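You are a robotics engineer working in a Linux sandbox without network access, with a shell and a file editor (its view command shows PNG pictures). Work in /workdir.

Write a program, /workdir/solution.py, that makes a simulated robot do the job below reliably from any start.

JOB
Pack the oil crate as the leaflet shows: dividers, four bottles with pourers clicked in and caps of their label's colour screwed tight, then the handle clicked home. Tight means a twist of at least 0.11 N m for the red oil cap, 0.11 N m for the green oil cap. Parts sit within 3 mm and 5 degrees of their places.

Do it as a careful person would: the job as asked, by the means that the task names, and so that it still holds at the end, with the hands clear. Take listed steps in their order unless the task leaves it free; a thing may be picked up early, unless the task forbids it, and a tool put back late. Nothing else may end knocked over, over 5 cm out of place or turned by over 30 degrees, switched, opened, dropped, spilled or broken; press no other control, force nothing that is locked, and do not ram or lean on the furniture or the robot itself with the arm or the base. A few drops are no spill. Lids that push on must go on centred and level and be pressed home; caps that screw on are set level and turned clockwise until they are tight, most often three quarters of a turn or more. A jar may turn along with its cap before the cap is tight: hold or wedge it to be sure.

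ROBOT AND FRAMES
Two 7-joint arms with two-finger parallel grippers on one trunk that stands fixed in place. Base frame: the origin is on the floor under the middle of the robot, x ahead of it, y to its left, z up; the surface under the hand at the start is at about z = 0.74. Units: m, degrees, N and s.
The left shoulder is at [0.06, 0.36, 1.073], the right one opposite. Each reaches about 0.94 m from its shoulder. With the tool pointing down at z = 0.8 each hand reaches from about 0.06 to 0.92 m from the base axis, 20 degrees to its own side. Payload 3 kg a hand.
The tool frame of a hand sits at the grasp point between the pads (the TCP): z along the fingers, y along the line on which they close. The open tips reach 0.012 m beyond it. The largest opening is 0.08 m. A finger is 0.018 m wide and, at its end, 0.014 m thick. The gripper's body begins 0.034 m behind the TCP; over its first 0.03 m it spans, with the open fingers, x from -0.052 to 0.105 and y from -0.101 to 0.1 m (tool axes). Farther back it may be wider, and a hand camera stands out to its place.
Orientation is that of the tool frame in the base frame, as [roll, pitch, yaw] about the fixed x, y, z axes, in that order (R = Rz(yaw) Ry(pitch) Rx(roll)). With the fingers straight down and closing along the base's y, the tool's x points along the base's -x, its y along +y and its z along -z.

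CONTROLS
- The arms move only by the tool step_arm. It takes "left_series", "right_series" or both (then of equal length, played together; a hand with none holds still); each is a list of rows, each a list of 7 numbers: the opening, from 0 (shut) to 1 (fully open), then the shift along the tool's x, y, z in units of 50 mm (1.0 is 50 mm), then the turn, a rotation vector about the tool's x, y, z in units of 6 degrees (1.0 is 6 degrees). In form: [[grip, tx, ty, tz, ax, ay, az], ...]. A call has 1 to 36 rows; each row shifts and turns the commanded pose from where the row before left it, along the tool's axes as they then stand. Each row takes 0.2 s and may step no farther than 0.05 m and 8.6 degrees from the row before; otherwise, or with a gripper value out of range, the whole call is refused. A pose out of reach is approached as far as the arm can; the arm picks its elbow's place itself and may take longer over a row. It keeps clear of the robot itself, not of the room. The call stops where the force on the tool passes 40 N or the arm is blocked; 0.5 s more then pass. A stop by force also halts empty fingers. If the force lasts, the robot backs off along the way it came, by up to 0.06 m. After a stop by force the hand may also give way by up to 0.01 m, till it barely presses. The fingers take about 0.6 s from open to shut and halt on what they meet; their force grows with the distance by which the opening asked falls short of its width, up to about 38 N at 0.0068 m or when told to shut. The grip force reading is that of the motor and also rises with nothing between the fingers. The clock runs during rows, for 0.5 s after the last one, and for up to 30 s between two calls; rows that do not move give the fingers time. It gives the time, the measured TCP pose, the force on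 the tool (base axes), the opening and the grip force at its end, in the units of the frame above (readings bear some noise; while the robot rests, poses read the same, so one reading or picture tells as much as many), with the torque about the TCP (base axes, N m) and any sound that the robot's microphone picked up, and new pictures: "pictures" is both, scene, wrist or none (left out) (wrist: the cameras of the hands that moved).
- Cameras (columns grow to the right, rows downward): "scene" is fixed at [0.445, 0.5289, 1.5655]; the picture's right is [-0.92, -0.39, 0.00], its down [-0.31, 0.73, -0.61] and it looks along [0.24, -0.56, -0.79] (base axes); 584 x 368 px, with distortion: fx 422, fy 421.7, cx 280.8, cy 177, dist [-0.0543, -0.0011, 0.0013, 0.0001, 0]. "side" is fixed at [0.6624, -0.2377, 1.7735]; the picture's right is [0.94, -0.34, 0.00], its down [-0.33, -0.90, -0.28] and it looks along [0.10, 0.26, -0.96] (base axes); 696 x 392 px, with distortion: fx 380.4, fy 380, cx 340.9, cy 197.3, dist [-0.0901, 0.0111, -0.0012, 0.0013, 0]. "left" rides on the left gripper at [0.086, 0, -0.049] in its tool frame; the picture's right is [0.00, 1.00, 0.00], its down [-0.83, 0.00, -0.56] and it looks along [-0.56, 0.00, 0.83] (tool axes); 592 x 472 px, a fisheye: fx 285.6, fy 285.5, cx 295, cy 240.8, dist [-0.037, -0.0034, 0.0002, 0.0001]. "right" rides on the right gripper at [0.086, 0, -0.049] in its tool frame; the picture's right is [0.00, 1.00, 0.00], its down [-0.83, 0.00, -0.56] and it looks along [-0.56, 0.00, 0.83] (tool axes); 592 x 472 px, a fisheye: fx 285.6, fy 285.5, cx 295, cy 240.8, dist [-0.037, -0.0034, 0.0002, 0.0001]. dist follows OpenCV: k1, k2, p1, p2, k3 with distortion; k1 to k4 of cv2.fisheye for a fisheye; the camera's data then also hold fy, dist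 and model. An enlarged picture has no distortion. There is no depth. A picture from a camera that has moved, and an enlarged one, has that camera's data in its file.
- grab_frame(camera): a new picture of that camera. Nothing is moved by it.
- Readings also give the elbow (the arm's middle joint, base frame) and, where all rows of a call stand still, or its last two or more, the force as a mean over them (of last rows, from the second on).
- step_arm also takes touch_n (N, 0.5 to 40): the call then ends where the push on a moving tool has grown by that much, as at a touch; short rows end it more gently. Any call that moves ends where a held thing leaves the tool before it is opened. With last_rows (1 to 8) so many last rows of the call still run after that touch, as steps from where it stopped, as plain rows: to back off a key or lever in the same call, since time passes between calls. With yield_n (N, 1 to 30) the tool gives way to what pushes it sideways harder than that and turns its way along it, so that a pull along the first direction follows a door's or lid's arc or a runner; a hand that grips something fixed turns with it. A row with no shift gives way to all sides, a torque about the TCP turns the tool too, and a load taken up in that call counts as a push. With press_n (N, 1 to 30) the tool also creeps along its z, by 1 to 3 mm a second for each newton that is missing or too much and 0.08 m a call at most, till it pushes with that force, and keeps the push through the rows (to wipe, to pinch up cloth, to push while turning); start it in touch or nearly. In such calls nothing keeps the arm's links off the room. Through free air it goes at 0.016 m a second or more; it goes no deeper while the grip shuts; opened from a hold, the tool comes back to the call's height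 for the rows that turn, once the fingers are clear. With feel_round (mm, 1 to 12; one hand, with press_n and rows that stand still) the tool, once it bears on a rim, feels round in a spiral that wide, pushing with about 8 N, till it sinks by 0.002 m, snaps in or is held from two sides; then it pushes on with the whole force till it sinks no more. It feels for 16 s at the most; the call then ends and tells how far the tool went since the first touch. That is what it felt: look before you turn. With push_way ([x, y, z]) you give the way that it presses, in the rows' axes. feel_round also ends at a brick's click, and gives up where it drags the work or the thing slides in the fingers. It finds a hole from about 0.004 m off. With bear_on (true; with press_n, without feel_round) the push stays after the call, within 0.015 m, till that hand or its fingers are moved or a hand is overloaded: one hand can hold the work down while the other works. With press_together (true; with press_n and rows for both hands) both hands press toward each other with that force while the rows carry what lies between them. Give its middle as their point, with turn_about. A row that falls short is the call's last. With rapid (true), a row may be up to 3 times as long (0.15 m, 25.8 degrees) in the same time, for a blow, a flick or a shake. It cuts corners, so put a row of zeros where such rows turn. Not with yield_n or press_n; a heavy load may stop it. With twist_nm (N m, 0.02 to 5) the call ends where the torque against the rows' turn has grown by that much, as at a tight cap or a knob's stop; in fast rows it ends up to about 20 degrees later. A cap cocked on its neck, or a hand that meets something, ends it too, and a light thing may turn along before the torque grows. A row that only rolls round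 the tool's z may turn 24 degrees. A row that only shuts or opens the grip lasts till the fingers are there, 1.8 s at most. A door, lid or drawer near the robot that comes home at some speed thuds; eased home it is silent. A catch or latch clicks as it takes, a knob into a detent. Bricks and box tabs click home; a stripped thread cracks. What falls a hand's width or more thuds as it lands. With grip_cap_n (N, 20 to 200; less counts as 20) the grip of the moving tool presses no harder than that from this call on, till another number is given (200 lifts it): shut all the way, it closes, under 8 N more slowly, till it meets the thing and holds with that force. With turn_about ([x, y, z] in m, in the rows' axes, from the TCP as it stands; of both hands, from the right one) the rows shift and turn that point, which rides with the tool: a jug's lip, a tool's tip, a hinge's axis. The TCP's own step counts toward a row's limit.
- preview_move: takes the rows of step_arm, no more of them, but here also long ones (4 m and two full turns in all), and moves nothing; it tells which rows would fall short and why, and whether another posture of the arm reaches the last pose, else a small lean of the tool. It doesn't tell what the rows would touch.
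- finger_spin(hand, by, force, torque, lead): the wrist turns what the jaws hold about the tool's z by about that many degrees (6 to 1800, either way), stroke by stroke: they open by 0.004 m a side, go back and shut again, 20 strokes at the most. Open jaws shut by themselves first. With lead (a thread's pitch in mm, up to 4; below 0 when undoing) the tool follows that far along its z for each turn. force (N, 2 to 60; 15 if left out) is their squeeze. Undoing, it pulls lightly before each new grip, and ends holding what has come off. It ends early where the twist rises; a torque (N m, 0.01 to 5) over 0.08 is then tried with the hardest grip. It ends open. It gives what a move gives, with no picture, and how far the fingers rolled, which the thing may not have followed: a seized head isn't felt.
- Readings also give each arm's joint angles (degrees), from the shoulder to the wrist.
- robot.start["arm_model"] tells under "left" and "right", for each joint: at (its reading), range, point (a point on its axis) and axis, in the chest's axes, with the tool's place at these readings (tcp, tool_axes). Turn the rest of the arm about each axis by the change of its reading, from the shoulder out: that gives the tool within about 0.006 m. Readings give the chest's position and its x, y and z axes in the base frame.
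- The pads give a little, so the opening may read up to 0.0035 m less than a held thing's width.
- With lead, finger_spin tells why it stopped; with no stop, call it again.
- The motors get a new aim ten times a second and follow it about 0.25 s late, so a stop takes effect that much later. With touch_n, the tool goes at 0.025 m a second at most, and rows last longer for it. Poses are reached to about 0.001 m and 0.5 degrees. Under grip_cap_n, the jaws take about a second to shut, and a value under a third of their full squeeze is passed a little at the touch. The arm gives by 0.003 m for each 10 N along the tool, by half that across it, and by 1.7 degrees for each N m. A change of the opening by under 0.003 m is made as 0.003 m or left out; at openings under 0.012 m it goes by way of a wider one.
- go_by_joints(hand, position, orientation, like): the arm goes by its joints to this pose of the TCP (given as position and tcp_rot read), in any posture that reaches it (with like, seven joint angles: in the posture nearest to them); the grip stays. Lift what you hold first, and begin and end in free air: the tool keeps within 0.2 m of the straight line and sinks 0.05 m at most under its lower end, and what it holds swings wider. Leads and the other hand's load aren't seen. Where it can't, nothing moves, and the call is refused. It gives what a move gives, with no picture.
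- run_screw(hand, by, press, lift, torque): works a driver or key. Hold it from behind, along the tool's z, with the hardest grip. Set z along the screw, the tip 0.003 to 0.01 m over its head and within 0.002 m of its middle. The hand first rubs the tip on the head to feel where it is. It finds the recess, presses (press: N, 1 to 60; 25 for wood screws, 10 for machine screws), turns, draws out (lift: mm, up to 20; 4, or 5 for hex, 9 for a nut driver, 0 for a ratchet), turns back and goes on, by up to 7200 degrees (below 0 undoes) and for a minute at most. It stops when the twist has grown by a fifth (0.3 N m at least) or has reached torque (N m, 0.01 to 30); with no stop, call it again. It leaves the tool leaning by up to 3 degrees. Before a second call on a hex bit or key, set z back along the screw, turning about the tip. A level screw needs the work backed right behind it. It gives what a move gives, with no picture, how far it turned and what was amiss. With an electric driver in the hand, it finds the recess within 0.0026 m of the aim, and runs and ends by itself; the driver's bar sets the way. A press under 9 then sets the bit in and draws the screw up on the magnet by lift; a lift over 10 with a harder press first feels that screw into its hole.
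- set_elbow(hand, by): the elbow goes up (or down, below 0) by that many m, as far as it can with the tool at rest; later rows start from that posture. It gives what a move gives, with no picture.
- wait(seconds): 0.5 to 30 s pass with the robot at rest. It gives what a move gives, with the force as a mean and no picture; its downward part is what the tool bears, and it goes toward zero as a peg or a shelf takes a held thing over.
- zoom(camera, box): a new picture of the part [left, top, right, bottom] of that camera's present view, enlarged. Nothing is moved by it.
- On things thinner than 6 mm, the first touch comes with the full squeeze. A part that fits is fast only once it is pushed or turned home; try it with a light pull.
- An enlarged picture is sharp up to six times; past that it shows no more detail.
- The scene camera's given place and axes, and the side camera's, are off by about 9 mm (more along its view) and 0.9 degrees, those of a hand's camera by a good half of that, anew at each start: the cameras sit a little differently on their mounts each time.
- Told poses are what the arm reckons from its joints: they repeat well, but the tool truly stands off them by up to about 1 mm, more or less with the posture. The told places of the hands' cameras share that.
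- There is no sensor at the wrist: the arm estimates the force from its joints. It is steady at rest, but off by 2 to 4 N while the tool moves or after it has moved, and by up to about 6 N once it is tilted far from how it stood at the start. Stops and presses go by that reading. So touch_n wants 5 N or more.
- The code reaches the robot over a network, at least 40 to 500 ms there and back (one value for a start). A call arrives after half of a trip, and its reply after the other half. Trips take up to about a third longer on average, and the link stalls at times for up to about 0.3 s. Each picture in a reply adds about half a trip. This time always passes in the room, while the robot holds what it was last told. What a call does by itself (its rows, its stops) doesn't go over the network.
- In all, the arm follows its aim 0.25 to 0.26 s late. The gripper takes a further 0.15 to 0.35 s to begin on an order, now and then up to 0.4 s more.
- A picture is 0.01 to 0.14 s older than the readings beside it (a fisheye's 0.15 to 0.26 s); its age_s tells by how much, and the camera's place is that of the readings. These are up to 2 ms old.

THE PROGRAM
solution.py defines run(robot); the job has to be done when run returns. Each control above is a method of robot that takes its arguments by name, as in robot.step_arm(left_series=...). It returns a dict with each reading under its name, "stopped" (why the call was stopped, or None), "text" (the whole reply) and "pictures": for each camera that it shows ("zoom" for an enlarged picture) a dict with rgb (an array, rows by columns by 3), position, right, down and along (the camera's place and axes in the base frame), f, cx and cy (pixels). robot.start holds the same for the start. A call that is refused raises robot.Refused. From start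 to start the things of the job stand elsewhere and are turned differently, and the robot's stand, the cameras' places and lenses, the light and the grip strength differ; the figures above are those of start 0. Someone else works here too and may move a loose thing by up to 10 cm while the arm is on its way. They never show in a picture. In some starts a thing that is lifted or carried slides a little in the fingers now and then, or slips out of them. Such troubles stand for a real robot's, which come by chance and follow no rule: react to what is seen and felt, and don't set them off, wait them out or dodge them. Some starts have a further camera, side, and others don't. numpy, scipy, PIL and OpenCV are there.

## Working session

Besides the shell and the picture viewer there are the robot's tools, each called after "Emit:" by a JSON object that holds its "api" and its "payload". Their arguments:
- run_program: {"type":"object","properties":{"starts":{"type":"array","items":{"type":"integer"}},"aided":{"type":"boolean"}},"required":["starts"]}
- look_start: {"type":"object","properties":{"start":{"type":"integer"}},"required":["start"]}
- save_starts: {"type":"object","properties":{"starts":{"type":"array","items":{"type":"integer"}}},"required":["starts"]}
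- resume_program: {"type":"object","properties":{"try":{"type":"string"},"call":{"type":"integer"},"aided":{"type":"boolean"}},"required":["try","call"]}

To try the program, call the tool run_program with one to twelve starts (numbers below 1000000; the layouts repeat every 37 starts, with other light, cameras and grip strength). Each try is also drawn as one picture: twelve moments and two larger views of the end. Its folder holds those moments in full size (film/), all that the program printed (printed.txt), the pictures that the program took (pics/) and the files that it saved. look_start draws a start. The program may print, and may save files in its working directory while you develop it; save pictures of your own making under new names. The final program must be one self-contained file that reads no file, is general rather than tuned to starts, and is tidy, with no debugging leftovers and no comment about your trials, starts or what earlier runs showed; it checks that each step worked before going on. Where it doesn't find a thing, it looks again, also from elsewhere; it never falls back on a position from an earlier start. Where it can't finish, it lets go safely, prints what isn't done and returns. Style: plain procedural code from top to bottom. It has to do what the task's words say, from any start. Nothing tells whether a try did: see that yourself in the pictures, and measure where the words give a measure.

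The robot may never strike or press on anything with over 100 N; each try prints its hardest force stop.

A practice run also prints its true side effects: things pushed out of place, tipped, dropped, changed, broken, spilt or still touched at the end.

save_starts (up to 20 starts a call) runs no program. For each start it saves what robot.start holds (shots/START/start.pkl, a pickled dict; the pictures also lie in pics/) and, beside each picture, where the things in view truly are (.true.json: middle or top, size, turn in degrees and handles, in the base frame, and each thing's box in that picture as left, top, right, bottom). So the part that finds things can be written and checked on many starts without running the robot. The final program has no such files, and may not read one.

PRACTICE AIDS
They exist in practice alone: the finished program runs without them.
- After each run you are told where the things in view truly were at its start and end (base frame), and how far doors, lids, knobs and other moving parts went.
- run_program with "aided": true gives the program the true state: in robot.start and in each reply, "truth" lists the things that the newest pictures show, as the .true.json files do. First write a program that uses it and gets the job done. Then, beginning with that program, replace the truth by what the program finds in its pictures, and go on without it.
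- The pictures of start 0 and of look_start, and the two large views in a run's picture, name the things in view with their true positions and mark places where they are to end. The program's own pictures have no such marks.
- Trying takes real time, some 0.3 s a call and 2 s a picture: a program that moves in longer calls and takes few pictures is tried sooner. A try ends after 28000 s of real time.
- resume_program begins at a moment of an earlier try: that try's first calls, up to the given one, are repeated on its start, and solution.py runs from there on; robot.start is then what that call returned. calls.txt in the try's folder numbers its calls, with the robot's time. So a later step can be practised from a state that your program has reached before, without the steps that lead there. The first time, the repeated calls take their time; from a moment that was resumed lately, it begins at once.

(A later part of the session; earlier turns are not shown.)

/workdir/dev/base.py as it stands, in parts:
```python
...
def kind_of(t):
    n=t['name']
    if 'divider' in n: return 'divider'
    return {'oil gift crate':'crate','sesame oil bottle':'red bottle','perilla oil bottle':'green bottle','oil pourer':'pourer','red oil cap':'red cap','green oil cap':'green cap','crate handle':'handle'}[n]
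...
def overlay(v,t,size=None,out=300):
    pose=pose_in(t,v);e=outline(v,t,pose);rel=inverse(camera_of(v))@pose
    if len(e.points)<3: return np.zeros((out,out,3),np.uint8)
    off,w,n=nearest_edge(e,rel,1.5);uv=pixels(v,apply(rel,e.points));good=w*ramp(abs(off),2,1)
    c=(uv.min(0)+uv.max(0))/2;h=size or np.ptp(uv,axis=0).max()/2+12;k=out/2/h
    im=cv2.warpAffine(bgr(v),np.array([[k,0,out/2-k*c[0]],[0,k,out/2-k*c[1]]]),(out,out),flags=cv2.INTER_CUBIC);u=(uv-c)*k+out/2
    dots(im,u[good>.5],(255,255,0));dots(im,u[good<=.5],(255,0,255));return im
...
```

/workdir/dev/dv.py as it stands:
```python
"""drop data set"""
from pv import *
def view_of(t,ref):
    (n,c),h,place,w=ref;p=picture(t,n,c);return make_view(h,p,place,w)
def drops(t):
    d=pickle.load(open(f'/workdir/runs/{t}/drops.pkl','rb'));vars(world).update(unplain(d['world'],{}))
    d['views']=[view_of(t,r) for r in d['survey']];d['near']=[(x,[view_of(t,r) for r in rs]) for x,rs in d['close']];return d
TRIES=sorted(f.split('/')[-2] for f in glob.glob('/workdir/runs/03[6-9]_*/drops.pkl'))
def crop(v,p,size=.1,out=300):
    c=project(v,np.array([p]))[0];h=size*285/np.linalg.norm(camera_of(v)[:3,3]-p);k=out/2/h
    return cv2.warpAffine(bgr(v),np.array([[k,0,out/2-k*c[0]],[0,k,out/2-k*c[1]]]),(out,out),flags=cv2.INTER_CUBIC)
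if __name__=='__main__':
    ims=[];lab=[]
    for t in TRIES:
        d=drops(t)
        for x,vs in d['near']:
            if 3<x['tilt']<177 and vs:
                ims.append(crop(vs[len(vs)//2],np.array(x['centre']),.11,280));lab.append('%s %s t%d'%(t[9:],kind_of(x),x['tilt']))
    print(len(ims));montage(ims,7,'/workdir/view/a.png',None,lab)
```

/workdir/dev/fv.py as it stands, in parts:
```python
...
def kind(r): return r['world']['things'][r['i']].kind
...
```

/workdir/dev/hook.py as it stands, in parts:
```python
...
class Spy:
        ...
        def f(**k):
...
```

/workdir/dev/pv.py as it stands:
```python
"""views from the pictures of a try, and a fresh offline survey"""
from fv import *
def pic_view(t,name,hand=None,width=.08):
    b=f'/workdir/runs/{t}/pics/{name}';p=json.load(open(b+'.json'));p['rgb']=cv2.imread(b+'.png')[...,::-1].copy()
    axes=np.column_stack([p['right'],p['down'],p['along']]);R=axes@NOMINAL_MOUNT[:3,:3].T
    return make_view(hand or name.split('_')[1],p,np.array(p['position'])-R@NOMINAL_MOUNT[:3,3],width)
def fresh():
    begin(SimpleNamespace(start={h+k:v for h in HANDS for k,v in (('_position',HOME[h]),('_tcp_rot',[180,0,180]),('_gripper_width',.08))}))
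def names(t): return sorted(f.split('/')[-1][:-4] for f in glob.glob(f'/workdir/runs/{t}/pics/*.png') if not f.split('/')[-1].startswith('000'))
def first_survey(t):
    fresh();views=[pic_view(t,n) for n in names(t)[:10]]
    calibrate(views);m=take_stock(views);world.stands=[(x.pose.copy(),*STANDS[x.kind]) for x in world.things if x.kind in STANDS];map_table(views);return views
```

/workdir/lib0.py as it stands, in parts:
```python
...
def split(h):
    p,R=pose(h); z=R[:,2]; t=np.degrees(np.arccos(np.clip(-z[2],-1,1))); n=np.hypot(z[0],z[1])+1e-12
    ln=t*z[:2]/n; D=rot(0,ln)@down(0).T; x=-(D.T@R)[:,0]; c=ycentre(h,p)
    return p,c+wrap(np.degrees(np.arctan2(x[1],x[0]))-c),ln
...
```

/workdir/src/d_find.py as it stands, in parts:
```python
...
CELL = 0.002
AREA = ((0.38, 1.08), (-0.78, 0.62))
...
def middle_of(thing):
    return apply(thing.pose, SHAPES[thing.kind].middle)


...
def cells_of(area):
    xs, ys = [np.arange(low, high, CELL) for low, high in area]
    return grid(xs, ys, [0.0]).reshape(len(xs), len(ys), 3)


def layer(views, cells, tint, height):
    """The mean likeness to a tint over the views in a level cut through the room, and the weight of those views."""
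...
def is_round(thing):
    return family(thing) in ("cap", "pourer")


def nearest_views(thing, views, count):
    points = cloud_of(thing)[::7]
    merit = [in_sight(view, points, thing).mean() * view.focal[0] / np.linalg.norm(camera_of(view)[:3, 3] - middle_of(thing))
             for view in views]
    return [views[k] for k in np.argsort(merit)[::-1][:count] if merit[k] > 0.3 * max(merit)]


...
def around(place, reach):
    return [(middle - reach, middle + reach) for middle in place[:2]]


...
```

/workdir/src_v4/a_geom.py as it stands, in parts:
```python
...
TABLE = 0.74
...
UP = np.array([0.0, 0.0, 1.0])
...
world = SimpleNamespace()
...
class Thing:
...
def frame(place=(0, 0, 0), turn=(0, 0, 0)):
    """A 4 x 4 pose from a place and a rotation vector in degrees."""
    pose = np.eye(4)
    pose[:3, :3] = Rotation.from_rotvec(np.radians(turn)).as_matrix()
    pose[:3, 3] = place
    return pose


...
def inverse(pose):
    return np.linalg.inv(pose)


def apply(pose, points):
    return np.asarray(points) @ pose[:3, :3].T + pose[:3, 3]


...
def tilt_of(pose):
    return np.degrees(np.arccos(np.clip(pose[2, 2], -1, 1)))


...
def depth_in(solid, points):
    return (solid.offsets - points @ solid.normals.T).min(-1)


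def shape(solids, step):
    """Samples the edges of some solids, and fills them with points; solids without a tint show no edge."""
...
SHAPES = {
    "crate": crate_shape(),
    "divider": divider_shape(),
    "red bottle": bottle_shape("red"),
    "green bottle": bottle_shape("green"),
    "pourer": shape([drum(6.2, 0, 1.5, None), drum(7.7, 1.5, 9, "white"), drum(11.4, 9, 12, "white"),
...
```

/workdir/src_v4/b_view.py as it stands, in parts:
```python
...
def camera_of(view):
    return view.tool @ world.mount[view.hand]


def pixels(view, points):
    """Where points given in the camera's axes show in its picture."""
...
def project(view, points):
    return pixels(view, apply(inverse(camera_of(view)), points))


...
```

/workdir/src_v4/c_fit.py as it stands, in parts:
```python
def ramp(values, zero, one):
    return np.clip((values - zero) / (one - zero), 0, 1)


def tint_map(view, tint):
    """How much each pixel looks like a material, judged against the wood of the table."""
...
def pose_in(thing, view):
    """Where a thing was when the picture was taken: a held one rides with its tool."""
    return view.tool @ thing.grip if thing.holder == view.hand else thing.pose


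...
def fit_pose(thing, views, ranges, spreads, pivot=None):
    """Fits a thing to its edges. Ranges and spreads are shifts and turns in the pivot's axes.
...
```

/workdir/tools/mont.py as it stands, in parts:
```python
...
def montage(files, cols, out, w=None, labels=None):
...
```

View /workdir/view/a.png

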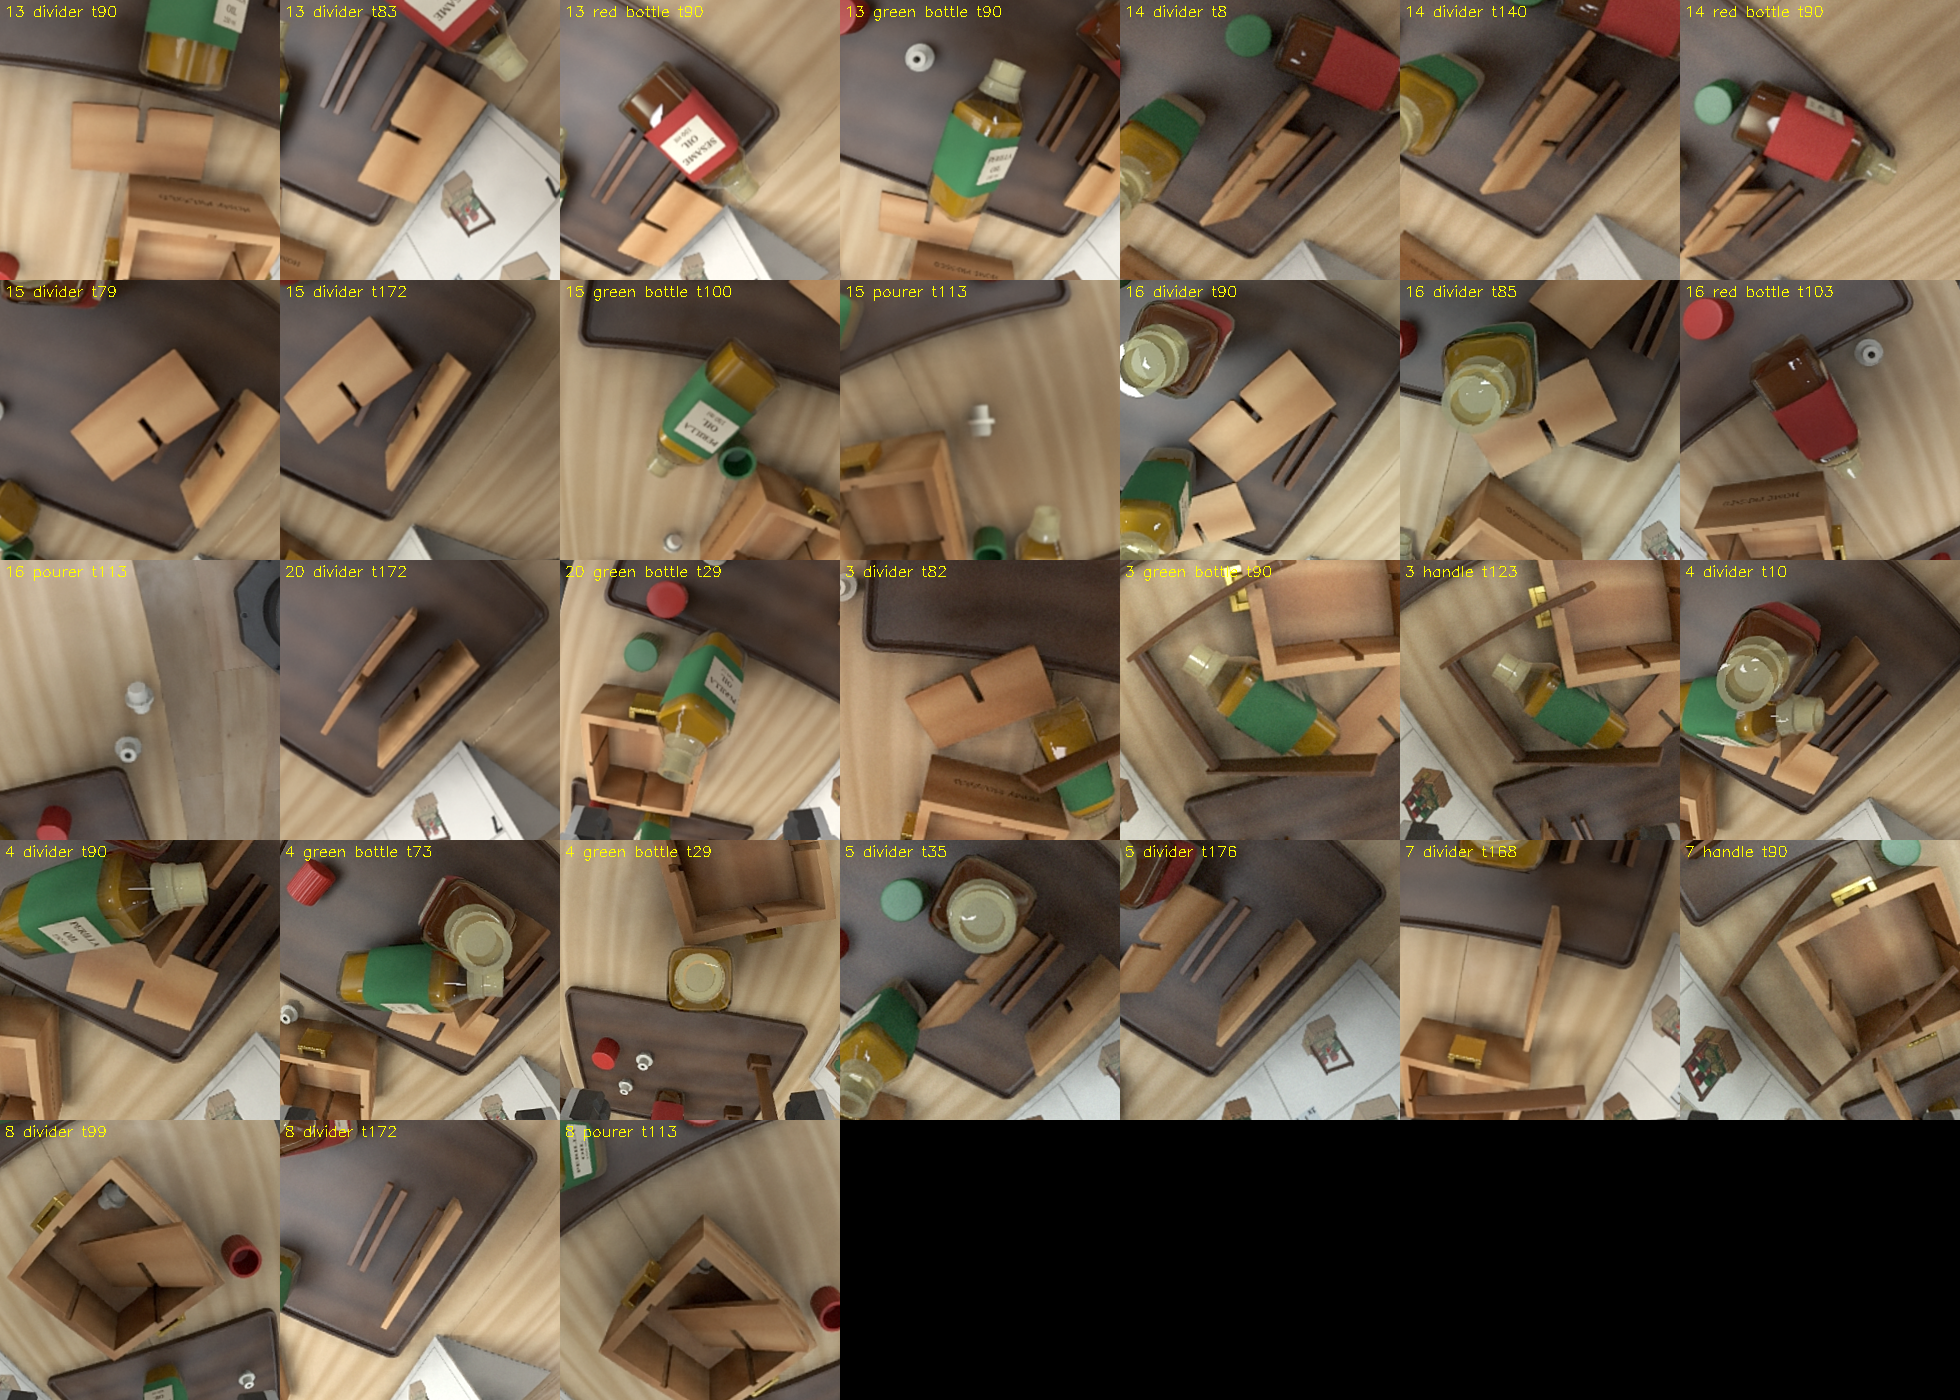

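```bash
cd /workdir && cat > dev/fall.py <<'E'
def unexplained(view, tint):
    """A copy of the view in which the known things speak neither for a tint nor much against it."""
    likeness = tint_map(view, tint).copy()
    for thing in world.things:
        for solid in SHAPES[thing.kind].solids:
            spots = project(view, apply(pose_in(thing, view), solid.corners))
            cv2.fillConvexPoly(likeness, cv2.convexHull(spots.astype(np.int32)), 0.25)
    return SimpleNamespace(**{**vars(view), "maps": {tint: likeness}})


def tumbled_guesses(kind, views, area, limit):
    """Likely poses of a kind that may lie or lean in any way, best first: a swarm of poses is bred on a stack of level cuts."""
    model, cells, dice = SHAPES[kind], cells_of(area), np.random.default_rng(0)
    origin, stacks = cells[0, 0] + TABLE * UP, []
    for tint in {solid.tint for solid in model.solids} - {None, "any"}:
        masked = [unexplained(view, tint) for view in views]
        stack = np.stack([layer(masked, cells, tint, TABLE + height)[0] for height in np.arange(0, 0.16, 2 * CELL)], -1)
        probes = dice.uniform(model.low, model.high, (4000, 3))
        inside = np.any([depth_in(solid, probes) > 0 for solid in model.solids if solid.tint == tint], axis=0)
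        stacks.append((stack, probes[inside][:60] - model.middle))
    corners = model.hull.corners - model.middle

    def scores(places, turns):
        matrices, total = turns.as_matrix(), 1
        for stack, probes in stacks:
            index = np.rint((places[:, None] + probes @ matrices.swapaxes(1, 2) - origin) / (CELL, CELL, 2 * CELL)).astype(int)
            total = total * (stack[tuple(np.clip(index, 0, np.array(stack.shape) - 1).T)].mean(0) + 0.05)
        lowest = places[:, 2] + (matrices[:, 2] @ corners.T).min(1)
        return total ** (1 / len(stacks)) * ramp(lowest - TABLE, -0.03, -0.005)

    stack, probes = max(stacks, key=lambda both: len(both[1]) + np.ptp(both[1], axis=0).sum())
    weights = stack.ravel().astype(float) ** 4
    seeds = origin + np.transpose(np.unravel_index(dice.choice(stack.size, 30000, p=weights / weights.sum()), stack.shape)) * (CELL, CELL, 2 * CELL)
    turns = Rotation.from_quat(dice.normal(size=(len(seeds), 4)))
    places = seeds - turns.apply(probes[dice.integers(len(probes), size=len(seeds))])
    best = np.argsort(-scores(places, turns))[:400]
    places, turns = places[best], turns[best]
    for spread in np.geomspace(1, 0.1, 12):
        tried = np.repeat(np.arange(len(places)), 25)
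        jitter = spread * dice.normal(size=(len(tried), 6)) * (np.arange(len(tried)) % 25 > 0)[:, None]
        places, turns = places[tried] + 0.008 * jitter[:, :3], Rotation.from_rotvec(0.25 * jitter[:, 3:]) * turns[tried]
        merit = scores(places, turns)
        best = merit.reshape(-1, 25).argmax(1) + np.arange(0, len(tried), 25)
        places, turns, merit = places[best], turns[best], merit[best]
    poses = []
    for k in np.argsort(-merit):
        pose = frame(places[k], np.degrees(turns[k].as_rotvec())) @ frame(-model.middle)
        cloud = apply(pose, model.cloud)
        if len(poses) < limit and all(cKDTree(apply(other, model.cloud)).query(cloud)[0].max() > 0.015 for other in poses):
            poses.append(pose)
            DBG.append(merit[k])
    return poses
DBG=[]
E
cat > dev/t27.py <<'E'
"""tumbled guesses against truth"""
from dv import *
exec(open('fall.py').read())
for t in TRIES:
    d=drops(t);base_things=list(world.things)
    for x,vs in d['near']:
        k=kind_of(x)
        if not(12<x['tilt']<168) or k.split()[-1] not in('divider','bottle','handle'): continue
        for name,views,area in (('survey',d['views'],AREA),('near',vs,around(x['centre'],.15))):
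            t0=time.time();DBG.clear();P=tumbled_guesses(k,views,area,6)
            E=[np.linalg.norm(apply(p,SHAPES[k].middle)-x['centre']) for p in P];i=int(np.argmin(E))
            print(t[9:],k,name,'%.0fs'%(time.time()-t0),'rank',i,'err',((apply(P[i],SHAPES[k].middle)-x['centre'])*1e3).round(),'tilt %.0f/%d'%(tilt_of(P[i]),x['tilt']),np.round(DBG,2),(np.array(E)*1e3).round(),flush=True)
E
cd dev && timeout 570 python t27.py
```

```text
13 divider survey 5s rank 4 err [131. 147.  23.] tilt 18/90 [1.   0.99 0.98 0.98 0.98 0.97] [202. 205. 204. 202. 198. 203.]
13 divider near 1s rank 0 err [-1. -1. -1.] tilt 92/90 [1.01 0.99 0.99 0.99 0.99 0.99] [  2. 194. 230. 204. 190. 204.]
13 divider survey 5s rank 1 err [3. 0. 3.] tilt 45/83 [1.   0.99 0.98 0.98 0.98 0.97] [ 5.  4.  6. 12. 13.  7.]
13 divider near 1s rank 1 err [ 2. -1. -2.] tilt 104/83 [1.01 1.   1.   0.99 0.99 0.98] [8. 3. 4. 4. 5. 8.]
13 red bottle survey 10s rank 1 err [-2. -9.  1.] tilt 93/90 [0.78 0.77 0.76 0.76 0.76 0.75] [12.  9. 21. 14. 18.  9.]
13 red bottle near 2s rank 1 err [-1.  5.  1.] tilt 90/90 [0.78 0.78 0.76 0.75 0.75 0.74] [ 8.  5.  8. 12. 16. 10.]
13 green bottle survey 9s rank 3 err [-6. -3.  0.] tilt 88/90 [0.87 0.85 0.85 0.85 0.84 0.83] [ 9. 14.  8.  7. 11. 16.]
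13 green bottle near 2s rank 5 err [-2. -3.  2.] tilt 93/90 [0.95 0.95 0.94 0.94 0.94 0.93] [12.  7.  9.  8.  6.  4.]
14 divider survey 5s rank 1 err [-4.  1.  4.] tilt 153/140 [1.02 1.02 1.01 1.01 1.01 1.01] [12.  6. 34. 20. 27. 36.]
14 divider near 1s rank 3 err [-3.  1.  4.] tilt 32/140 [1.01 1.01 1.01 1.01 1.01 1.01] [31. 19. 17.  5. 37.  8.]
14 red bottle survey 6s rank 3 err [-1.  2.  5.] tilt 92/90 [0.86 0.86 0.86 0.83 0.83 0.83] [11.  7. 17.  5.  8. 20.]
14 red bottle near 2s rank 1 err [-1. -2. -1.] tilt 91/90 [0.96 0.96 0.95 0.95 0.95 0.94] [ 8.  3.  9. 15.  6. 17.]
15 divider survey 5s rank 1 err [ 0.  2. -3.] tilt 113/79 [0.99 0.95 0.93 0.93 0.92 0.92] [72.  4. 14. 10.  9. 78.]
15 divider near 1s rank 2 err [ 1.  3. -4.] tilt 104/79 [1.01 0.98 0.97 0.96 0.96 0.96] [75. 78.  5.  6. 44.  6.]
15 green bottle survey 9s rank 2 err [ 21. -19.  10.] tilt 105/100 [0.62 0.62 0.62 0.62 0.62 0.61] [40. 33. 30. 44. 37. 35.]
15 green bottle near 2s rank 1 err [-7.  2.  2.] tilt 100/100 [0.72 0.72 0.69 0.69 0.69 0.69] [ 9.  8. 14. 10. 27. 13.]
16 divider survey 5s rank 2 err [ 2.  1. -0.] tilt 118/90 [0.98 0.97 0.97 0.97 0.96 0.96] [ 7. 10.  2. 12.  9.  3.]
16 divider near 1s rank 2 err [ 0.  0. -2.] tilt 86/90 [1.01 1.   1.   0.99 0.99 0.99] [9. 6. 2. 3. 2. 7.]
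16 divider survey 5s rank 1 err [ 10. 125.   9.] tilt 7/85 [0.98 0.97 0.97 0.97 0.96 0.96] [130. 126. 128. 129. 128. 129.]
16 divider near 1s rank 3 err [  3. 165.  14.] tilt 142/85 [1.01 1.01 1.01 1.01 1.01 1.01] [171. 175. 185. 165. 176. 196.]
16 red bottle survey 9s rank 2 err [-0. -3.  6.] tilt 103/103 [0.79 0.77 0.77 0.75 0.75 0.74] [13. 21.  7. 18. 17. 12.]
16 red bottle near 2s rank 1 err [-1.  1.  1.] tilt 99/103 [0.87 0.86 0.83 0.83 0.83 0.82] [ 8.  2.  5. 19. 16. 10.]
20 green bottle survey 9s rank 3 err [ 422. -310.   97.] tilt 47/29 [0.46 0.46 0.46 0.46 0.46 0.45] [543. 548. 545. 533. 542. 546.]
20 green bottle near 2s rank 2 err [-5. 10. -8.] tilt 44/29 [0.53 0.52 0.52 0.52 0.51 0.51] [17. 17. 14. 21. 21. 19.]
3 divider survey 5s rank 3 err [433.  71. 191.] tilt 90/82 [0.93 0.92 0.91 0.9  0.9  0.9 ] [494. 490. 485. 479. 494. 501.]
3 divider near 1s rank 5 err [ 113. -187.   29.] tilt 127/82 [1.   1.   1.   1.   0.99 0.99] [250. 241. 236. 231. 256. 220.]
3 green bottle survey 9s rank 1 err [-0.  2. 13.] tilt 97/90 [0.7  0.7  0.69 0.69 0.69 0.69] [14. 13. 21. 17. 27. 18.]
3 green bottle near 2s rank 1 err [2. 3. 4.] tilt 86/90 [0.9  0.9  0.89 0.88 0.87 0.87] [ 8.  6.  8. 15. 13. 11.]
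3 handle survey 5s rank 2 err [ 110. -415.   21.] tilt 143/123 [0.91 0.9  0.9  0.9  0.9  0.9 ] [478. 445. 430. 483. 479. 505.]
3 handle near 1s rank 3 err [-206. -180.   54.] tilt 91/123 [0.94 0.94 0.94 0.94 0.94 0.94] [280. 283. 315. 279. 283. 285.]
4 divider survey 5s rank 2 err [14.  5. 43.] tilt 93/90 [0.94 0.94 0.93 0.93 0.92 0.92] [46. 47. 45. 47. 48. 47.]
4 divider near 1s rank 0 err [ 1. -1.  0.] tilt 72/90 [0.95 0.95 0.94 0.94 0.94 0.94] [  1.   8. 223. 245. 221.  18.]
4 green bottle survey 9s rank 2 err [-1. -3.  3.] tilt 68/73 [0.61 0.6  0.59 0.59 0.58 0.58] [ 6. 10.  4. 10.  7. 10.]
4 green bottle near 2s rank 0 err [-8.  3.  5.] tilt 73/73 [0.77 0.76 0.76 0.75 0.75 0.75] [10. 12. 10. 18. 17. 15.]
4 green bottle survey 8s rank 4 err [ 30. 276. -15.] tilt 85/29 [0.61 0.6  0.59 0.59 0.58 0.58] [281. 281. 279. 279. 278. 287.]
4 green bottle near 2s rank 3 err [  3. -14.  -0.] tilt 36/29 [0.48 0.48 0.48 0.48 0.47 0.47] [19. 27. 15. 14. 17. 26.]
5 divider survey 5s rank 2 err [ 2.  5. -3.] tilt 19/35 [0.95 0.95 0.94 0.94 0.93 0.93] [ 83. 871.   6. 913. 912. 902.]
5 divider near 1s rank 2 err [-2. -2.  3.] tilt 19/35 [1.01 1.   0.98 0.98 0.97 0.97] [85.  6.  4. 86. 84. 87.]
7 handle survey 5s rank 0 err [-372. -240.  188.] tilt 7/90 [0.92 0.9  0.9  0.89 0.89 0.89] [481. 526. 500. 488. 501. 526.]
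7 handle near 1s rank 2 err [ 207. -179.   -7.] tilt 84/90 [0.94 0.94 0.94 0.94 0.94 0.94] [287. 276. 273. 277. 304. 279.]
8 divider survey 5s rank 0 err [157. 252. -11.] tilt 169/99 [0.94 0.91 0.91 0.89 0.88 0.88] [297. 525. 520. 519. 519. 543.]
8 divider near 1s rank 0 err [-146. -174.   53.] tilt 60/99 [0.94 0.94 0.94 0.94 0.94 0.94] [234. 239. 237. 249. 255. 249.]
```

```bash
cd /workdir && cat > dev/fall.py <<'E'
def unexplained(view, tints):
    """A copy of the view in which the known things speak neither for a tint nor much against it."""
    maps = {tint: tint_map(view, tint).copy() for tint in tints}
    for thing in world.things:
        for solid in SHAPES[thing.kind].solids:
            spots = project(view, apply(pose_in(thing, view), solid.corners))
            for likeness in maps.values():
                cv2.fillConvexPoly(likeness, cv2.convexHull(spots.astype(np.int32)), 0.25)
    return SimpleNamespace(**{**vars(view), "maps": maps})


def likely_places(views, tint, area, limit):
    """Places above the table where a patch of the tint stands out, best first."""
    cells = cells_of(area)
    heights = TABLE + np.arange(0.005, 0.1, 0.01)
    layers = np.array([layer(views, cells, tint, height)[0] for height in heights])
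    merit = np.array([cv2.blur(cut, (12, 12)) - 0.8 * cv2.blur(cut, (70, 70)) for cut in layers])
    for _ in range(limit):
        level, *top = np.unravel_index(merit.argmax(), merit.shape)
        DBG.append(merit.max())
        yield cells[tuple(top)] + heights[level] * UP
        merit[:, np.linalg.norm(cells - cells[tuple(top)], axis=2) < 0.06] = -1


def silhouette_scores(model, views, poses, gap, every):
    """For many poses at once: how much more the tints show just inside the contours than just outside."""
    pick = np.flatnonzero(model.tints != "any")[::every]
    points, faces, tints = model.points[pick], [face[pick] for face in model.faces], model.tints[pick]
    outward = gap * (faces[0] + faces[1]) / np.linalg.norm(faces[0] + faces[1], axis=1)[:, None]
    scores = np.zeros(len(poses))
    for view in views:
        seen = (inverse(camera_of(view)) @ poses).astype(np.float32)
        eyes = -np.einsum("nij,ni->nj", seen[:, :3, :3], seen[:, :3, 3])
        first, second = [eyes @ face.T > (points * face).sum(1) for face in faces]
        for tint in view.maps:
            rows, columns = np.nonzero((first != second) & (tints == tint))
            inner, outer = [(np.c_[points + side * outward, np.ones(len(points))].astype(np.float32) @ seen[:, :3].swapaxes(1, 2))[rows, columns] for side in (-1, 1)]
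            limit = np.array(view.image.shape[1::-1]) - 1
            inner, outer = [view.maps[tint][tuple(np.clip(np.rint(pixels(view, x)).astype(int), 0, limit).T[::-1])] for x in (inner, outer)]
            scores += np.bincount(rows, inner * (1 - 0.8 * outer), len(poses)) / (np.bincount(rows, minlength=len(poses)) + 1)
    lowest = (poses[:, 2, :3] @ model.cloud[::5].T).min(1) + poses[:, 2, 3]
    return scores / len(views) / len(views[0].maps) * ramp(lowest - TABLE, -0.02, -0.003)


def frames(places, turns):
    poses = np.tile(np.eye(4), (len(places), 1, 1))
    poses[:, :3, :3], poses[:, :3, 3] = turns.as_matrix(), places
    return poses


def tumbled_guesses(kind, views, place, limit):
    """Likely poses of a kind that lies or leans in any way at a place, best first; they are bred from random ones."""
    model, dice = SHAPES[kind], np.random.default_rng(0)
    main = model.points[model.tints == MAIN[kind]]
    every = len(model.points) // (60 if kind == "divider" else 150)
    poses = frames(place + dice.normal(0, 0.008, (N0, 3)), Rotation.from_quat(dice.normal(size=(N0, 4))))
    poses = poses @ frames(-(main.mean(0) + dice.uniform(0, 0.9, (N0, 1)) ** 2 * (main[dice.integers(len(main), size=N0)] - main.mean(0))), Rotation.identity(N0))
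    merit = silhouette_scores(model, views, poses, 0.007, every)
    for count, spread in zip((200, 120, 80, 60, 40, 30, 20, 20), np.geomspace(1, 0.2, 8)):
        poses = np.repeat(poses[np.argsort(-merit)[:count]], 20, axis=0)
        jitter = spread * dice.normal(size=(len(poses), 6)) * (np.arange(len(poses)) % 20 > 0)[:, None]
        poses = poses @ frames(model.middle + 0.006 * jitter[:, :3], Rotation.from_rotvec(0.2 * jitter[:, 3:])) @ frame(-model.middle)
        merit = silhouette_scores(model, views, poses, 0.002 + 0.005 * spread, every)
        best = merit.reshape(-1, 20).argmax(1) + np.arange(0, len(poses), 20)
        poses, merit = poses[best], merit[best]
    found = []
    for k in np.argsort(-merit):
        cloud = apply(poses[k], model.cloud)
        if len(found) < limit and all(cKDTree(apply(other, model.cloud)).query(cloud)[0].max() > 0.012 for other in found):
            found.append(poses[k])
            DBG.append(merit[k])
    return found
DBG=[];N0=6000
MAIN={'divider':'pine','handle':'walnut','red bottle':'red','green bottle':'green'}
E
cat > dev/t27.py <<'E'
"""tumbled guesses against truth"""
from dv import *
exec(open('fall.py').read())
for t in TRIES:
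    d=drops(t);base_things=list(world.things)
    for x,vs in d['near']:
        k=kind_of(x)
        if not(12<x['tilt']<168) or k.split()[-1] not in('divider','bottle','handle'): continue
        views=[unexplained(v,set(SHAPES[k].tints)-{'any'}) for v in d['views']]
        t0=time.time();DBG.clear();pl=list(likely_places(views,MAIN[k],AREA,8));D=[np.linalg.norm(p-x['centre']) for p in pl];j=int(np.argmin(D));m=np.round(DBG,2);t1=time.time()
        near=nearest_views(Thing(k,frame(pl[j]-SHAPES[k].middle)),views,5)
        DBG.clear();P=tumbled_guesses(k,near,pl[j],4)
        E=[np.linalg.norm(apply(p,SHAPES[k].middle)-x['centre']) for p in P];i=int(np.argmin(E))
        print(t[9:],k,'place',j,'%.0f'%(D[j]*1e3),m[[0,j,-1]],'%.1fs %.1fs'%(t1-t0,time.time()-t1),'tilt',x['tilt'],[round(tilt_of(p)) for p in P],np.round(DBG,2),(np.array(E)*1e3).round(),flush=True)
E
cd dev && timeout 570 python t27.py
```

```text
13 divider place 3 39 [0.78 0.69 0.55] 0.9s 0.7s tilt 90 [86, 88, 81, 90] [0.63 0.52 0.49 0.46] [ 2.  9.  9. 20.]
13 divider place 0 41 [0.78 0.78 0.55] 0.8s 0.7s tilt 83 [84, 74, 93, 101] [0.74 0.7  0.59 0.55] [6. 1. 3. 3.]
13 red bottle place 1 19 [0.9  0.64 0.24] 0.8s 1.1s tilt 90 [92, 95, 86, 94] [0.58 0.56 0.55 0.53] [2. 4. 2. 8.]
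13 green bottle place 0 16 [0.82 0.82 0.21] 0.8s 1.1s tilt 90 [84, 82, 95, 88] [0.54 0.53 0.52 0.51] [ 8. 10.  1.  8.]
14 divider place 0 33 [0.79 0.79 0.53] 0.9s 0.7s tilt 140 [125, 145, 47, 127] [0.52 0.51 0.46 0.44] [ 9. 10. 12. 22.]
14 red bottle place 1 44 [0.87 0.76 0.3 ] 0.8s 0.9s tilt 90 [84, 83, 91, 107] [0.47 0.43 0.35 0.33] [ 4.  2. 14. 21.]
15 divider place 4 23 [0.72 0.65 0.61] 0.8s 0.7s tilt 79 [78, 103] [0.73 0.56] [3. 7.]
15 green bottle place 1 18 [0.65 0.45 0.22] 0.8s 1.1s tilt 100 [93, 94, 94, 93] [0.45 0.39 0.37 0.37] [3. 5. 5. 4.]
16 divider place 1 36 [0.75 0.7  0.53] 0.8s 0.7s tilt 90 [89, 100, 96, 98] [0.82 0.74 0.63 0.6 ] [2. 2. 1. 7.]
16 divider place 2 29 [0.75 0.67 0.53] 0.8s 0.8s tilt 85 [91, 108, 92, 95] [0.51 0.5  0.46 0.41] [ 2.  4.  6. 12.]
16 red bottle place 0 32 [0.86 0.86 0.34] 0.9s 1.2s tilt 103 [94, 91, 94, 100] [0.49 0.47 0.43 0.43] [2. 3. 4. 7.]
20 green bottle place 2 43 [0.65 0.4  0.21] 0.9s 1.2s tilt 29 [28, 26, 91, 99] [0.37 0.33 0.33 0.31] [ 2.  3. 41. 46.]
3 divider place 0 33 [0.72 0.72 0.52] 0.8s 0.7s tilt 82 [89, 96, 83, 101] [0.53 0.53 0.45 0.45] [ 3. 10. 22.  9.]
3 green bottle place 1 24 [0.89 0.77 0.21] 0.8s 1.2s tilt 90 [85, 84, 90, 95] [0.4  0.4  0.38 0.38] [ 8.  4. 13. 18.]
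3 handle place 4 86 [0.71 0.66 0.63] 0.8s 1.1s tilt 123 [123, 87, 103, 130] [0.52 0.43 0.42 0.4 ] [ 5. 12. 21. 12.]
4 divider place 1 31 [0.77 0.69 0.61] 0.8s 0.7s tilt 90 [85, 100, 130, 73] [0.6  0.51 0.5  0.49] [ 2.  3. 16.  5.]
4 green bottle place 0 26 [0.7  0.7  0.21] 0.9s 1.2s tilt 73 [68, 64, 68, 70] [0.38 0.35 0.35 0.35] [3. 3. 5. 4.]
4 green bottle place 1 252 [0.7  0.39 0.21] 0.8s 1.2s tilt 29 [104, 103, 72, 91] [0.2  0.19 0.15 0.15] [209. 272. 257. 266.]
5 divider place 0 33 [0.76 0.76 0.59] 0.8s 0.7s tilt 35 [32, 145, 142, 34] [0.59 0.44 0.41 0.39] [ 2. 11.  9. 18.]
7 handle place 4 93 [0.77 0.62 0.57] 0.8s 1.1s tilt 90 [114, 58, 57, 103] [0.37 0.34 0.32 0.3 ] [35. 15. 41. 35.]
8 divider place 1 259 [0.7  0.69 0.53] 0.8s 0.8s tilt 99 [94, 75, 59, 75] [0.31 0.3  0.28 0.27] [237. 250. 255. 255.]
```

```bash
cd /workdir && cat >> dev/fall.py <<'E'

def fit_freely(thing, views):
    """Fits a thing that may lie or lean in any way; returns the quality of the fit."""
    spreads = (0.005, 0.005, 0.005, 5, 5, 5 * (not is_round(thing)))
    for ranges in ((0.005, 0.005, 0.005, 0, 0, 0), (0, 0, 0, 8, 8, 12), (0,) * 6):
        thing.pose, quality, count = fit_pose(thing, views, ranges, spreads, thing.pose @ frame(SHAPES[thing.kind].middle))
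    return quality * min(1, count / 30)

def alikes(kind,pose):
    m=SHAPES[kind].middle
    turns={'divider':[(0,0,0),(180,0,0)],'bottle':[(0,0,a) for a in range(0,180,30)],'handle':[(0,0,0)]}[kind.split()[-1]]
    return [pose@frame(m,t)@frame(-m) for t in turns]
E
cat > dev/t28.py <<'E'
"""tumbled fits against truth"""
from dv import *
exec(open('fall.py').read())
ims=[];lab=[]
for t in TRIES:
    d=drops(t)
    for x,vs in d['near']:
        k=kind_of(x)
        if not(12<x['tilt']<168) or k.split()[-1] not in('divider','bottle','handle'): continue
        views=[unexplained(v,set(SHAPES[k].tints)-{'any'}) for v in d['views']]
        pl=list(likely_places(views,MAIN[k],AREA,8));D=[np.linalg.norm(p-x['centre']) for p in pl];j=int(np.argmin(D));t1=time.time()
        probe=Thing(k,frame(pl[j]-SHAPES[k].middle))
        P=tumbled_guesses(k,nearest_views(probe,views,5),pl[j],2);fits=[]
        for p in P:
            for a in alikes(k,p):
                th=Thing(k,a);fits.append((fit_freely(th,nearest_views(th,d['views'],5)),th))
        fits.sort(key=lambda f:-f[0]);q,th=fits[0];s='%s %s %.1fs q %s err %s tilt %.0f/%d'%(t[9:],k,time.time()-t1,np.round([f[0] for f in fits[:4]],2),((middle_of(th)-x['centre'])*1e3).round(),tilt_of(th.pose),x['tilt'])
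        fits=[]
        for a in alikes(k,th.pose):
            th=Thing(k,a);fits.append((fit_freely(th,vs),th))
        fits.sort(key=lambda f:-f[0]);q,th=fits[0]
        print(s,'| near q',np.round([f[0] for f in fits[:2]],2),((middle_of(th)-x['centre'])*1e3).round(),'tilt %.0f'%tilt_of(th.pose),flush=True)
        ims.append(overlay(vs[1],th,None,280));lab.append('%s %s q%.2f'%(t[9:],k,q))
montage(ims,7,'/workdir/view/a.png',None,lab)
E
cd dev && timeout 570 python t28.py
```

```text
13 divider 2.9s q [0.83 0.82 0.73 0.73] err [-1. -1. -0.] tilt 90/90 | near q [0.89 0.7 ] [-0. -1. -1.] tilt 89
13 divider 3.2s q [0.81 0.81 0.69 0.69] err [ 0. -1. -3.] tilt 85/83 | near q [0.83 0.7 ] [-0. -1. -1.] tilt 82
13 red bottle 8.5s q [0.73 0.73 0.73 0.72] err [ 0. -0. -0.] tilt 90/90 | near q [0.72 0.65] [-0. -0.  0.] tilt 90
13 green bottle 7.5s q [0.81 0.81 0.81 0.81] err [-0. -0.  0.] tilt 90/90 | near q [0.79 0.77] [-0. -0.  0.] tilt 90
14 divider 3.2s q [0.7  0.54 0.52 0.51] err [-0. -0.  2.] tilt 140/140 | near q [0.74 0.61] [-1. -0.  1.] tilt 140
14 red bottle 7.4s q [0.68 0.68 0.68 0.57] err [ 1. -1.  1.] tilt 90/90 | near q [0.8  0.79] [-0.  0.  1.] tilt 90
15 divider 3.3s q [0.85 0.85 0.73 0.73] err [-1.  1. -1.] tilt 80/79 | near q [0.88 0.71] [-0.  1. -0.] tilt 78
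15 green bottle 9.3s q [0.65 0.65 0.65 0.65] err [-0.  1.  0.] tilt 100/100 | near q [0.76 0.62] [-0.  2. -0.] tilt 100
16 divider 3.3s q [0.88 0.88 0.71 0.71] err [ 0.  0. -0.] tilt 90/90 | near q [0.9  0.73] [ 0.  0. -0.] tilt 90
16 divider 3.3s q [0.55 0.54 0.43 0.36] err [ 1.  0. -1.] tilt 86/85 | near q [0.78 0.64] [ 0.  0. -2.] tilt 85
16 red bottle 8.8s q [0.8 0.8 0.8 0.8] err [-1. -1. -2.] tilt 103/103 | near q [0.74 0.65] [ 0. -1. -0.] tilt 103
20 green bottle 9.7s q [0.69 0.68 0.68 0.68] err [ 0. -1.  1.] tilt 29/29 | near q [0.72 0.59] [ 0. -0.  1.] tilt 29
3 divider 3.4s q [0.77 0.77 0.67 0.67] err [0. 0. 0.] tilt 82/82 | near q [0.89 0.71] [ 1.  0. -1.] tilt 82
3 green bottle 9.4s q [0.62 0.62 0.62 0.62] err [-0.  0.  0.] tilt 90/90 | near q [0.72 0.7 ] [-0. -0. -0.] tilt 89
3 handle 2.7s q [0.77 0.45] err [-0.  1.  0.] tilt 123/123 | near q [0.72] [ 0.  0. -0.] tilt 123
4 divider 3.2s q [0.78 0.78 0.6  0.6 ] err [-0.  1. -2.] tilt 91/90 | near q [0.75 0.58] [-0.  1. -1.] tilt 90
4 green bottle 9.3s q [0.77 0.77 0.77 0.77] err [-1. -0. -1.] tilt 73/73 | near q [0.82 0.81] [-0. -0. -0.] tilt 73
4 green bottle 8.7s q [0.24 0.24 0.24 0.23] err [193. -72. -23.] tilt 106/29 | near q [0.33 0.3 ] [191. -71. -27.] tilt 111
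5 divider 3.2s q [0.76 0.76 0.67 0.67] err [-1. -0. -0.] tilt 35/35 | near q [0.84 0.75] [-0. -0. -1.] tilt 35
7 handle 2.5s q [0.48 0.37] err [11. -8. 25.] tilt 113/90 | near q [0.36] [11. -9. 25.] tilt 111
8 divider 3.1s q [0.22 0.17 0.15 0.15] err [250. -33.  -6.] tilt 113/99 | near q [0.24 0.19] [243. -28.  -5.] tilt 106
```

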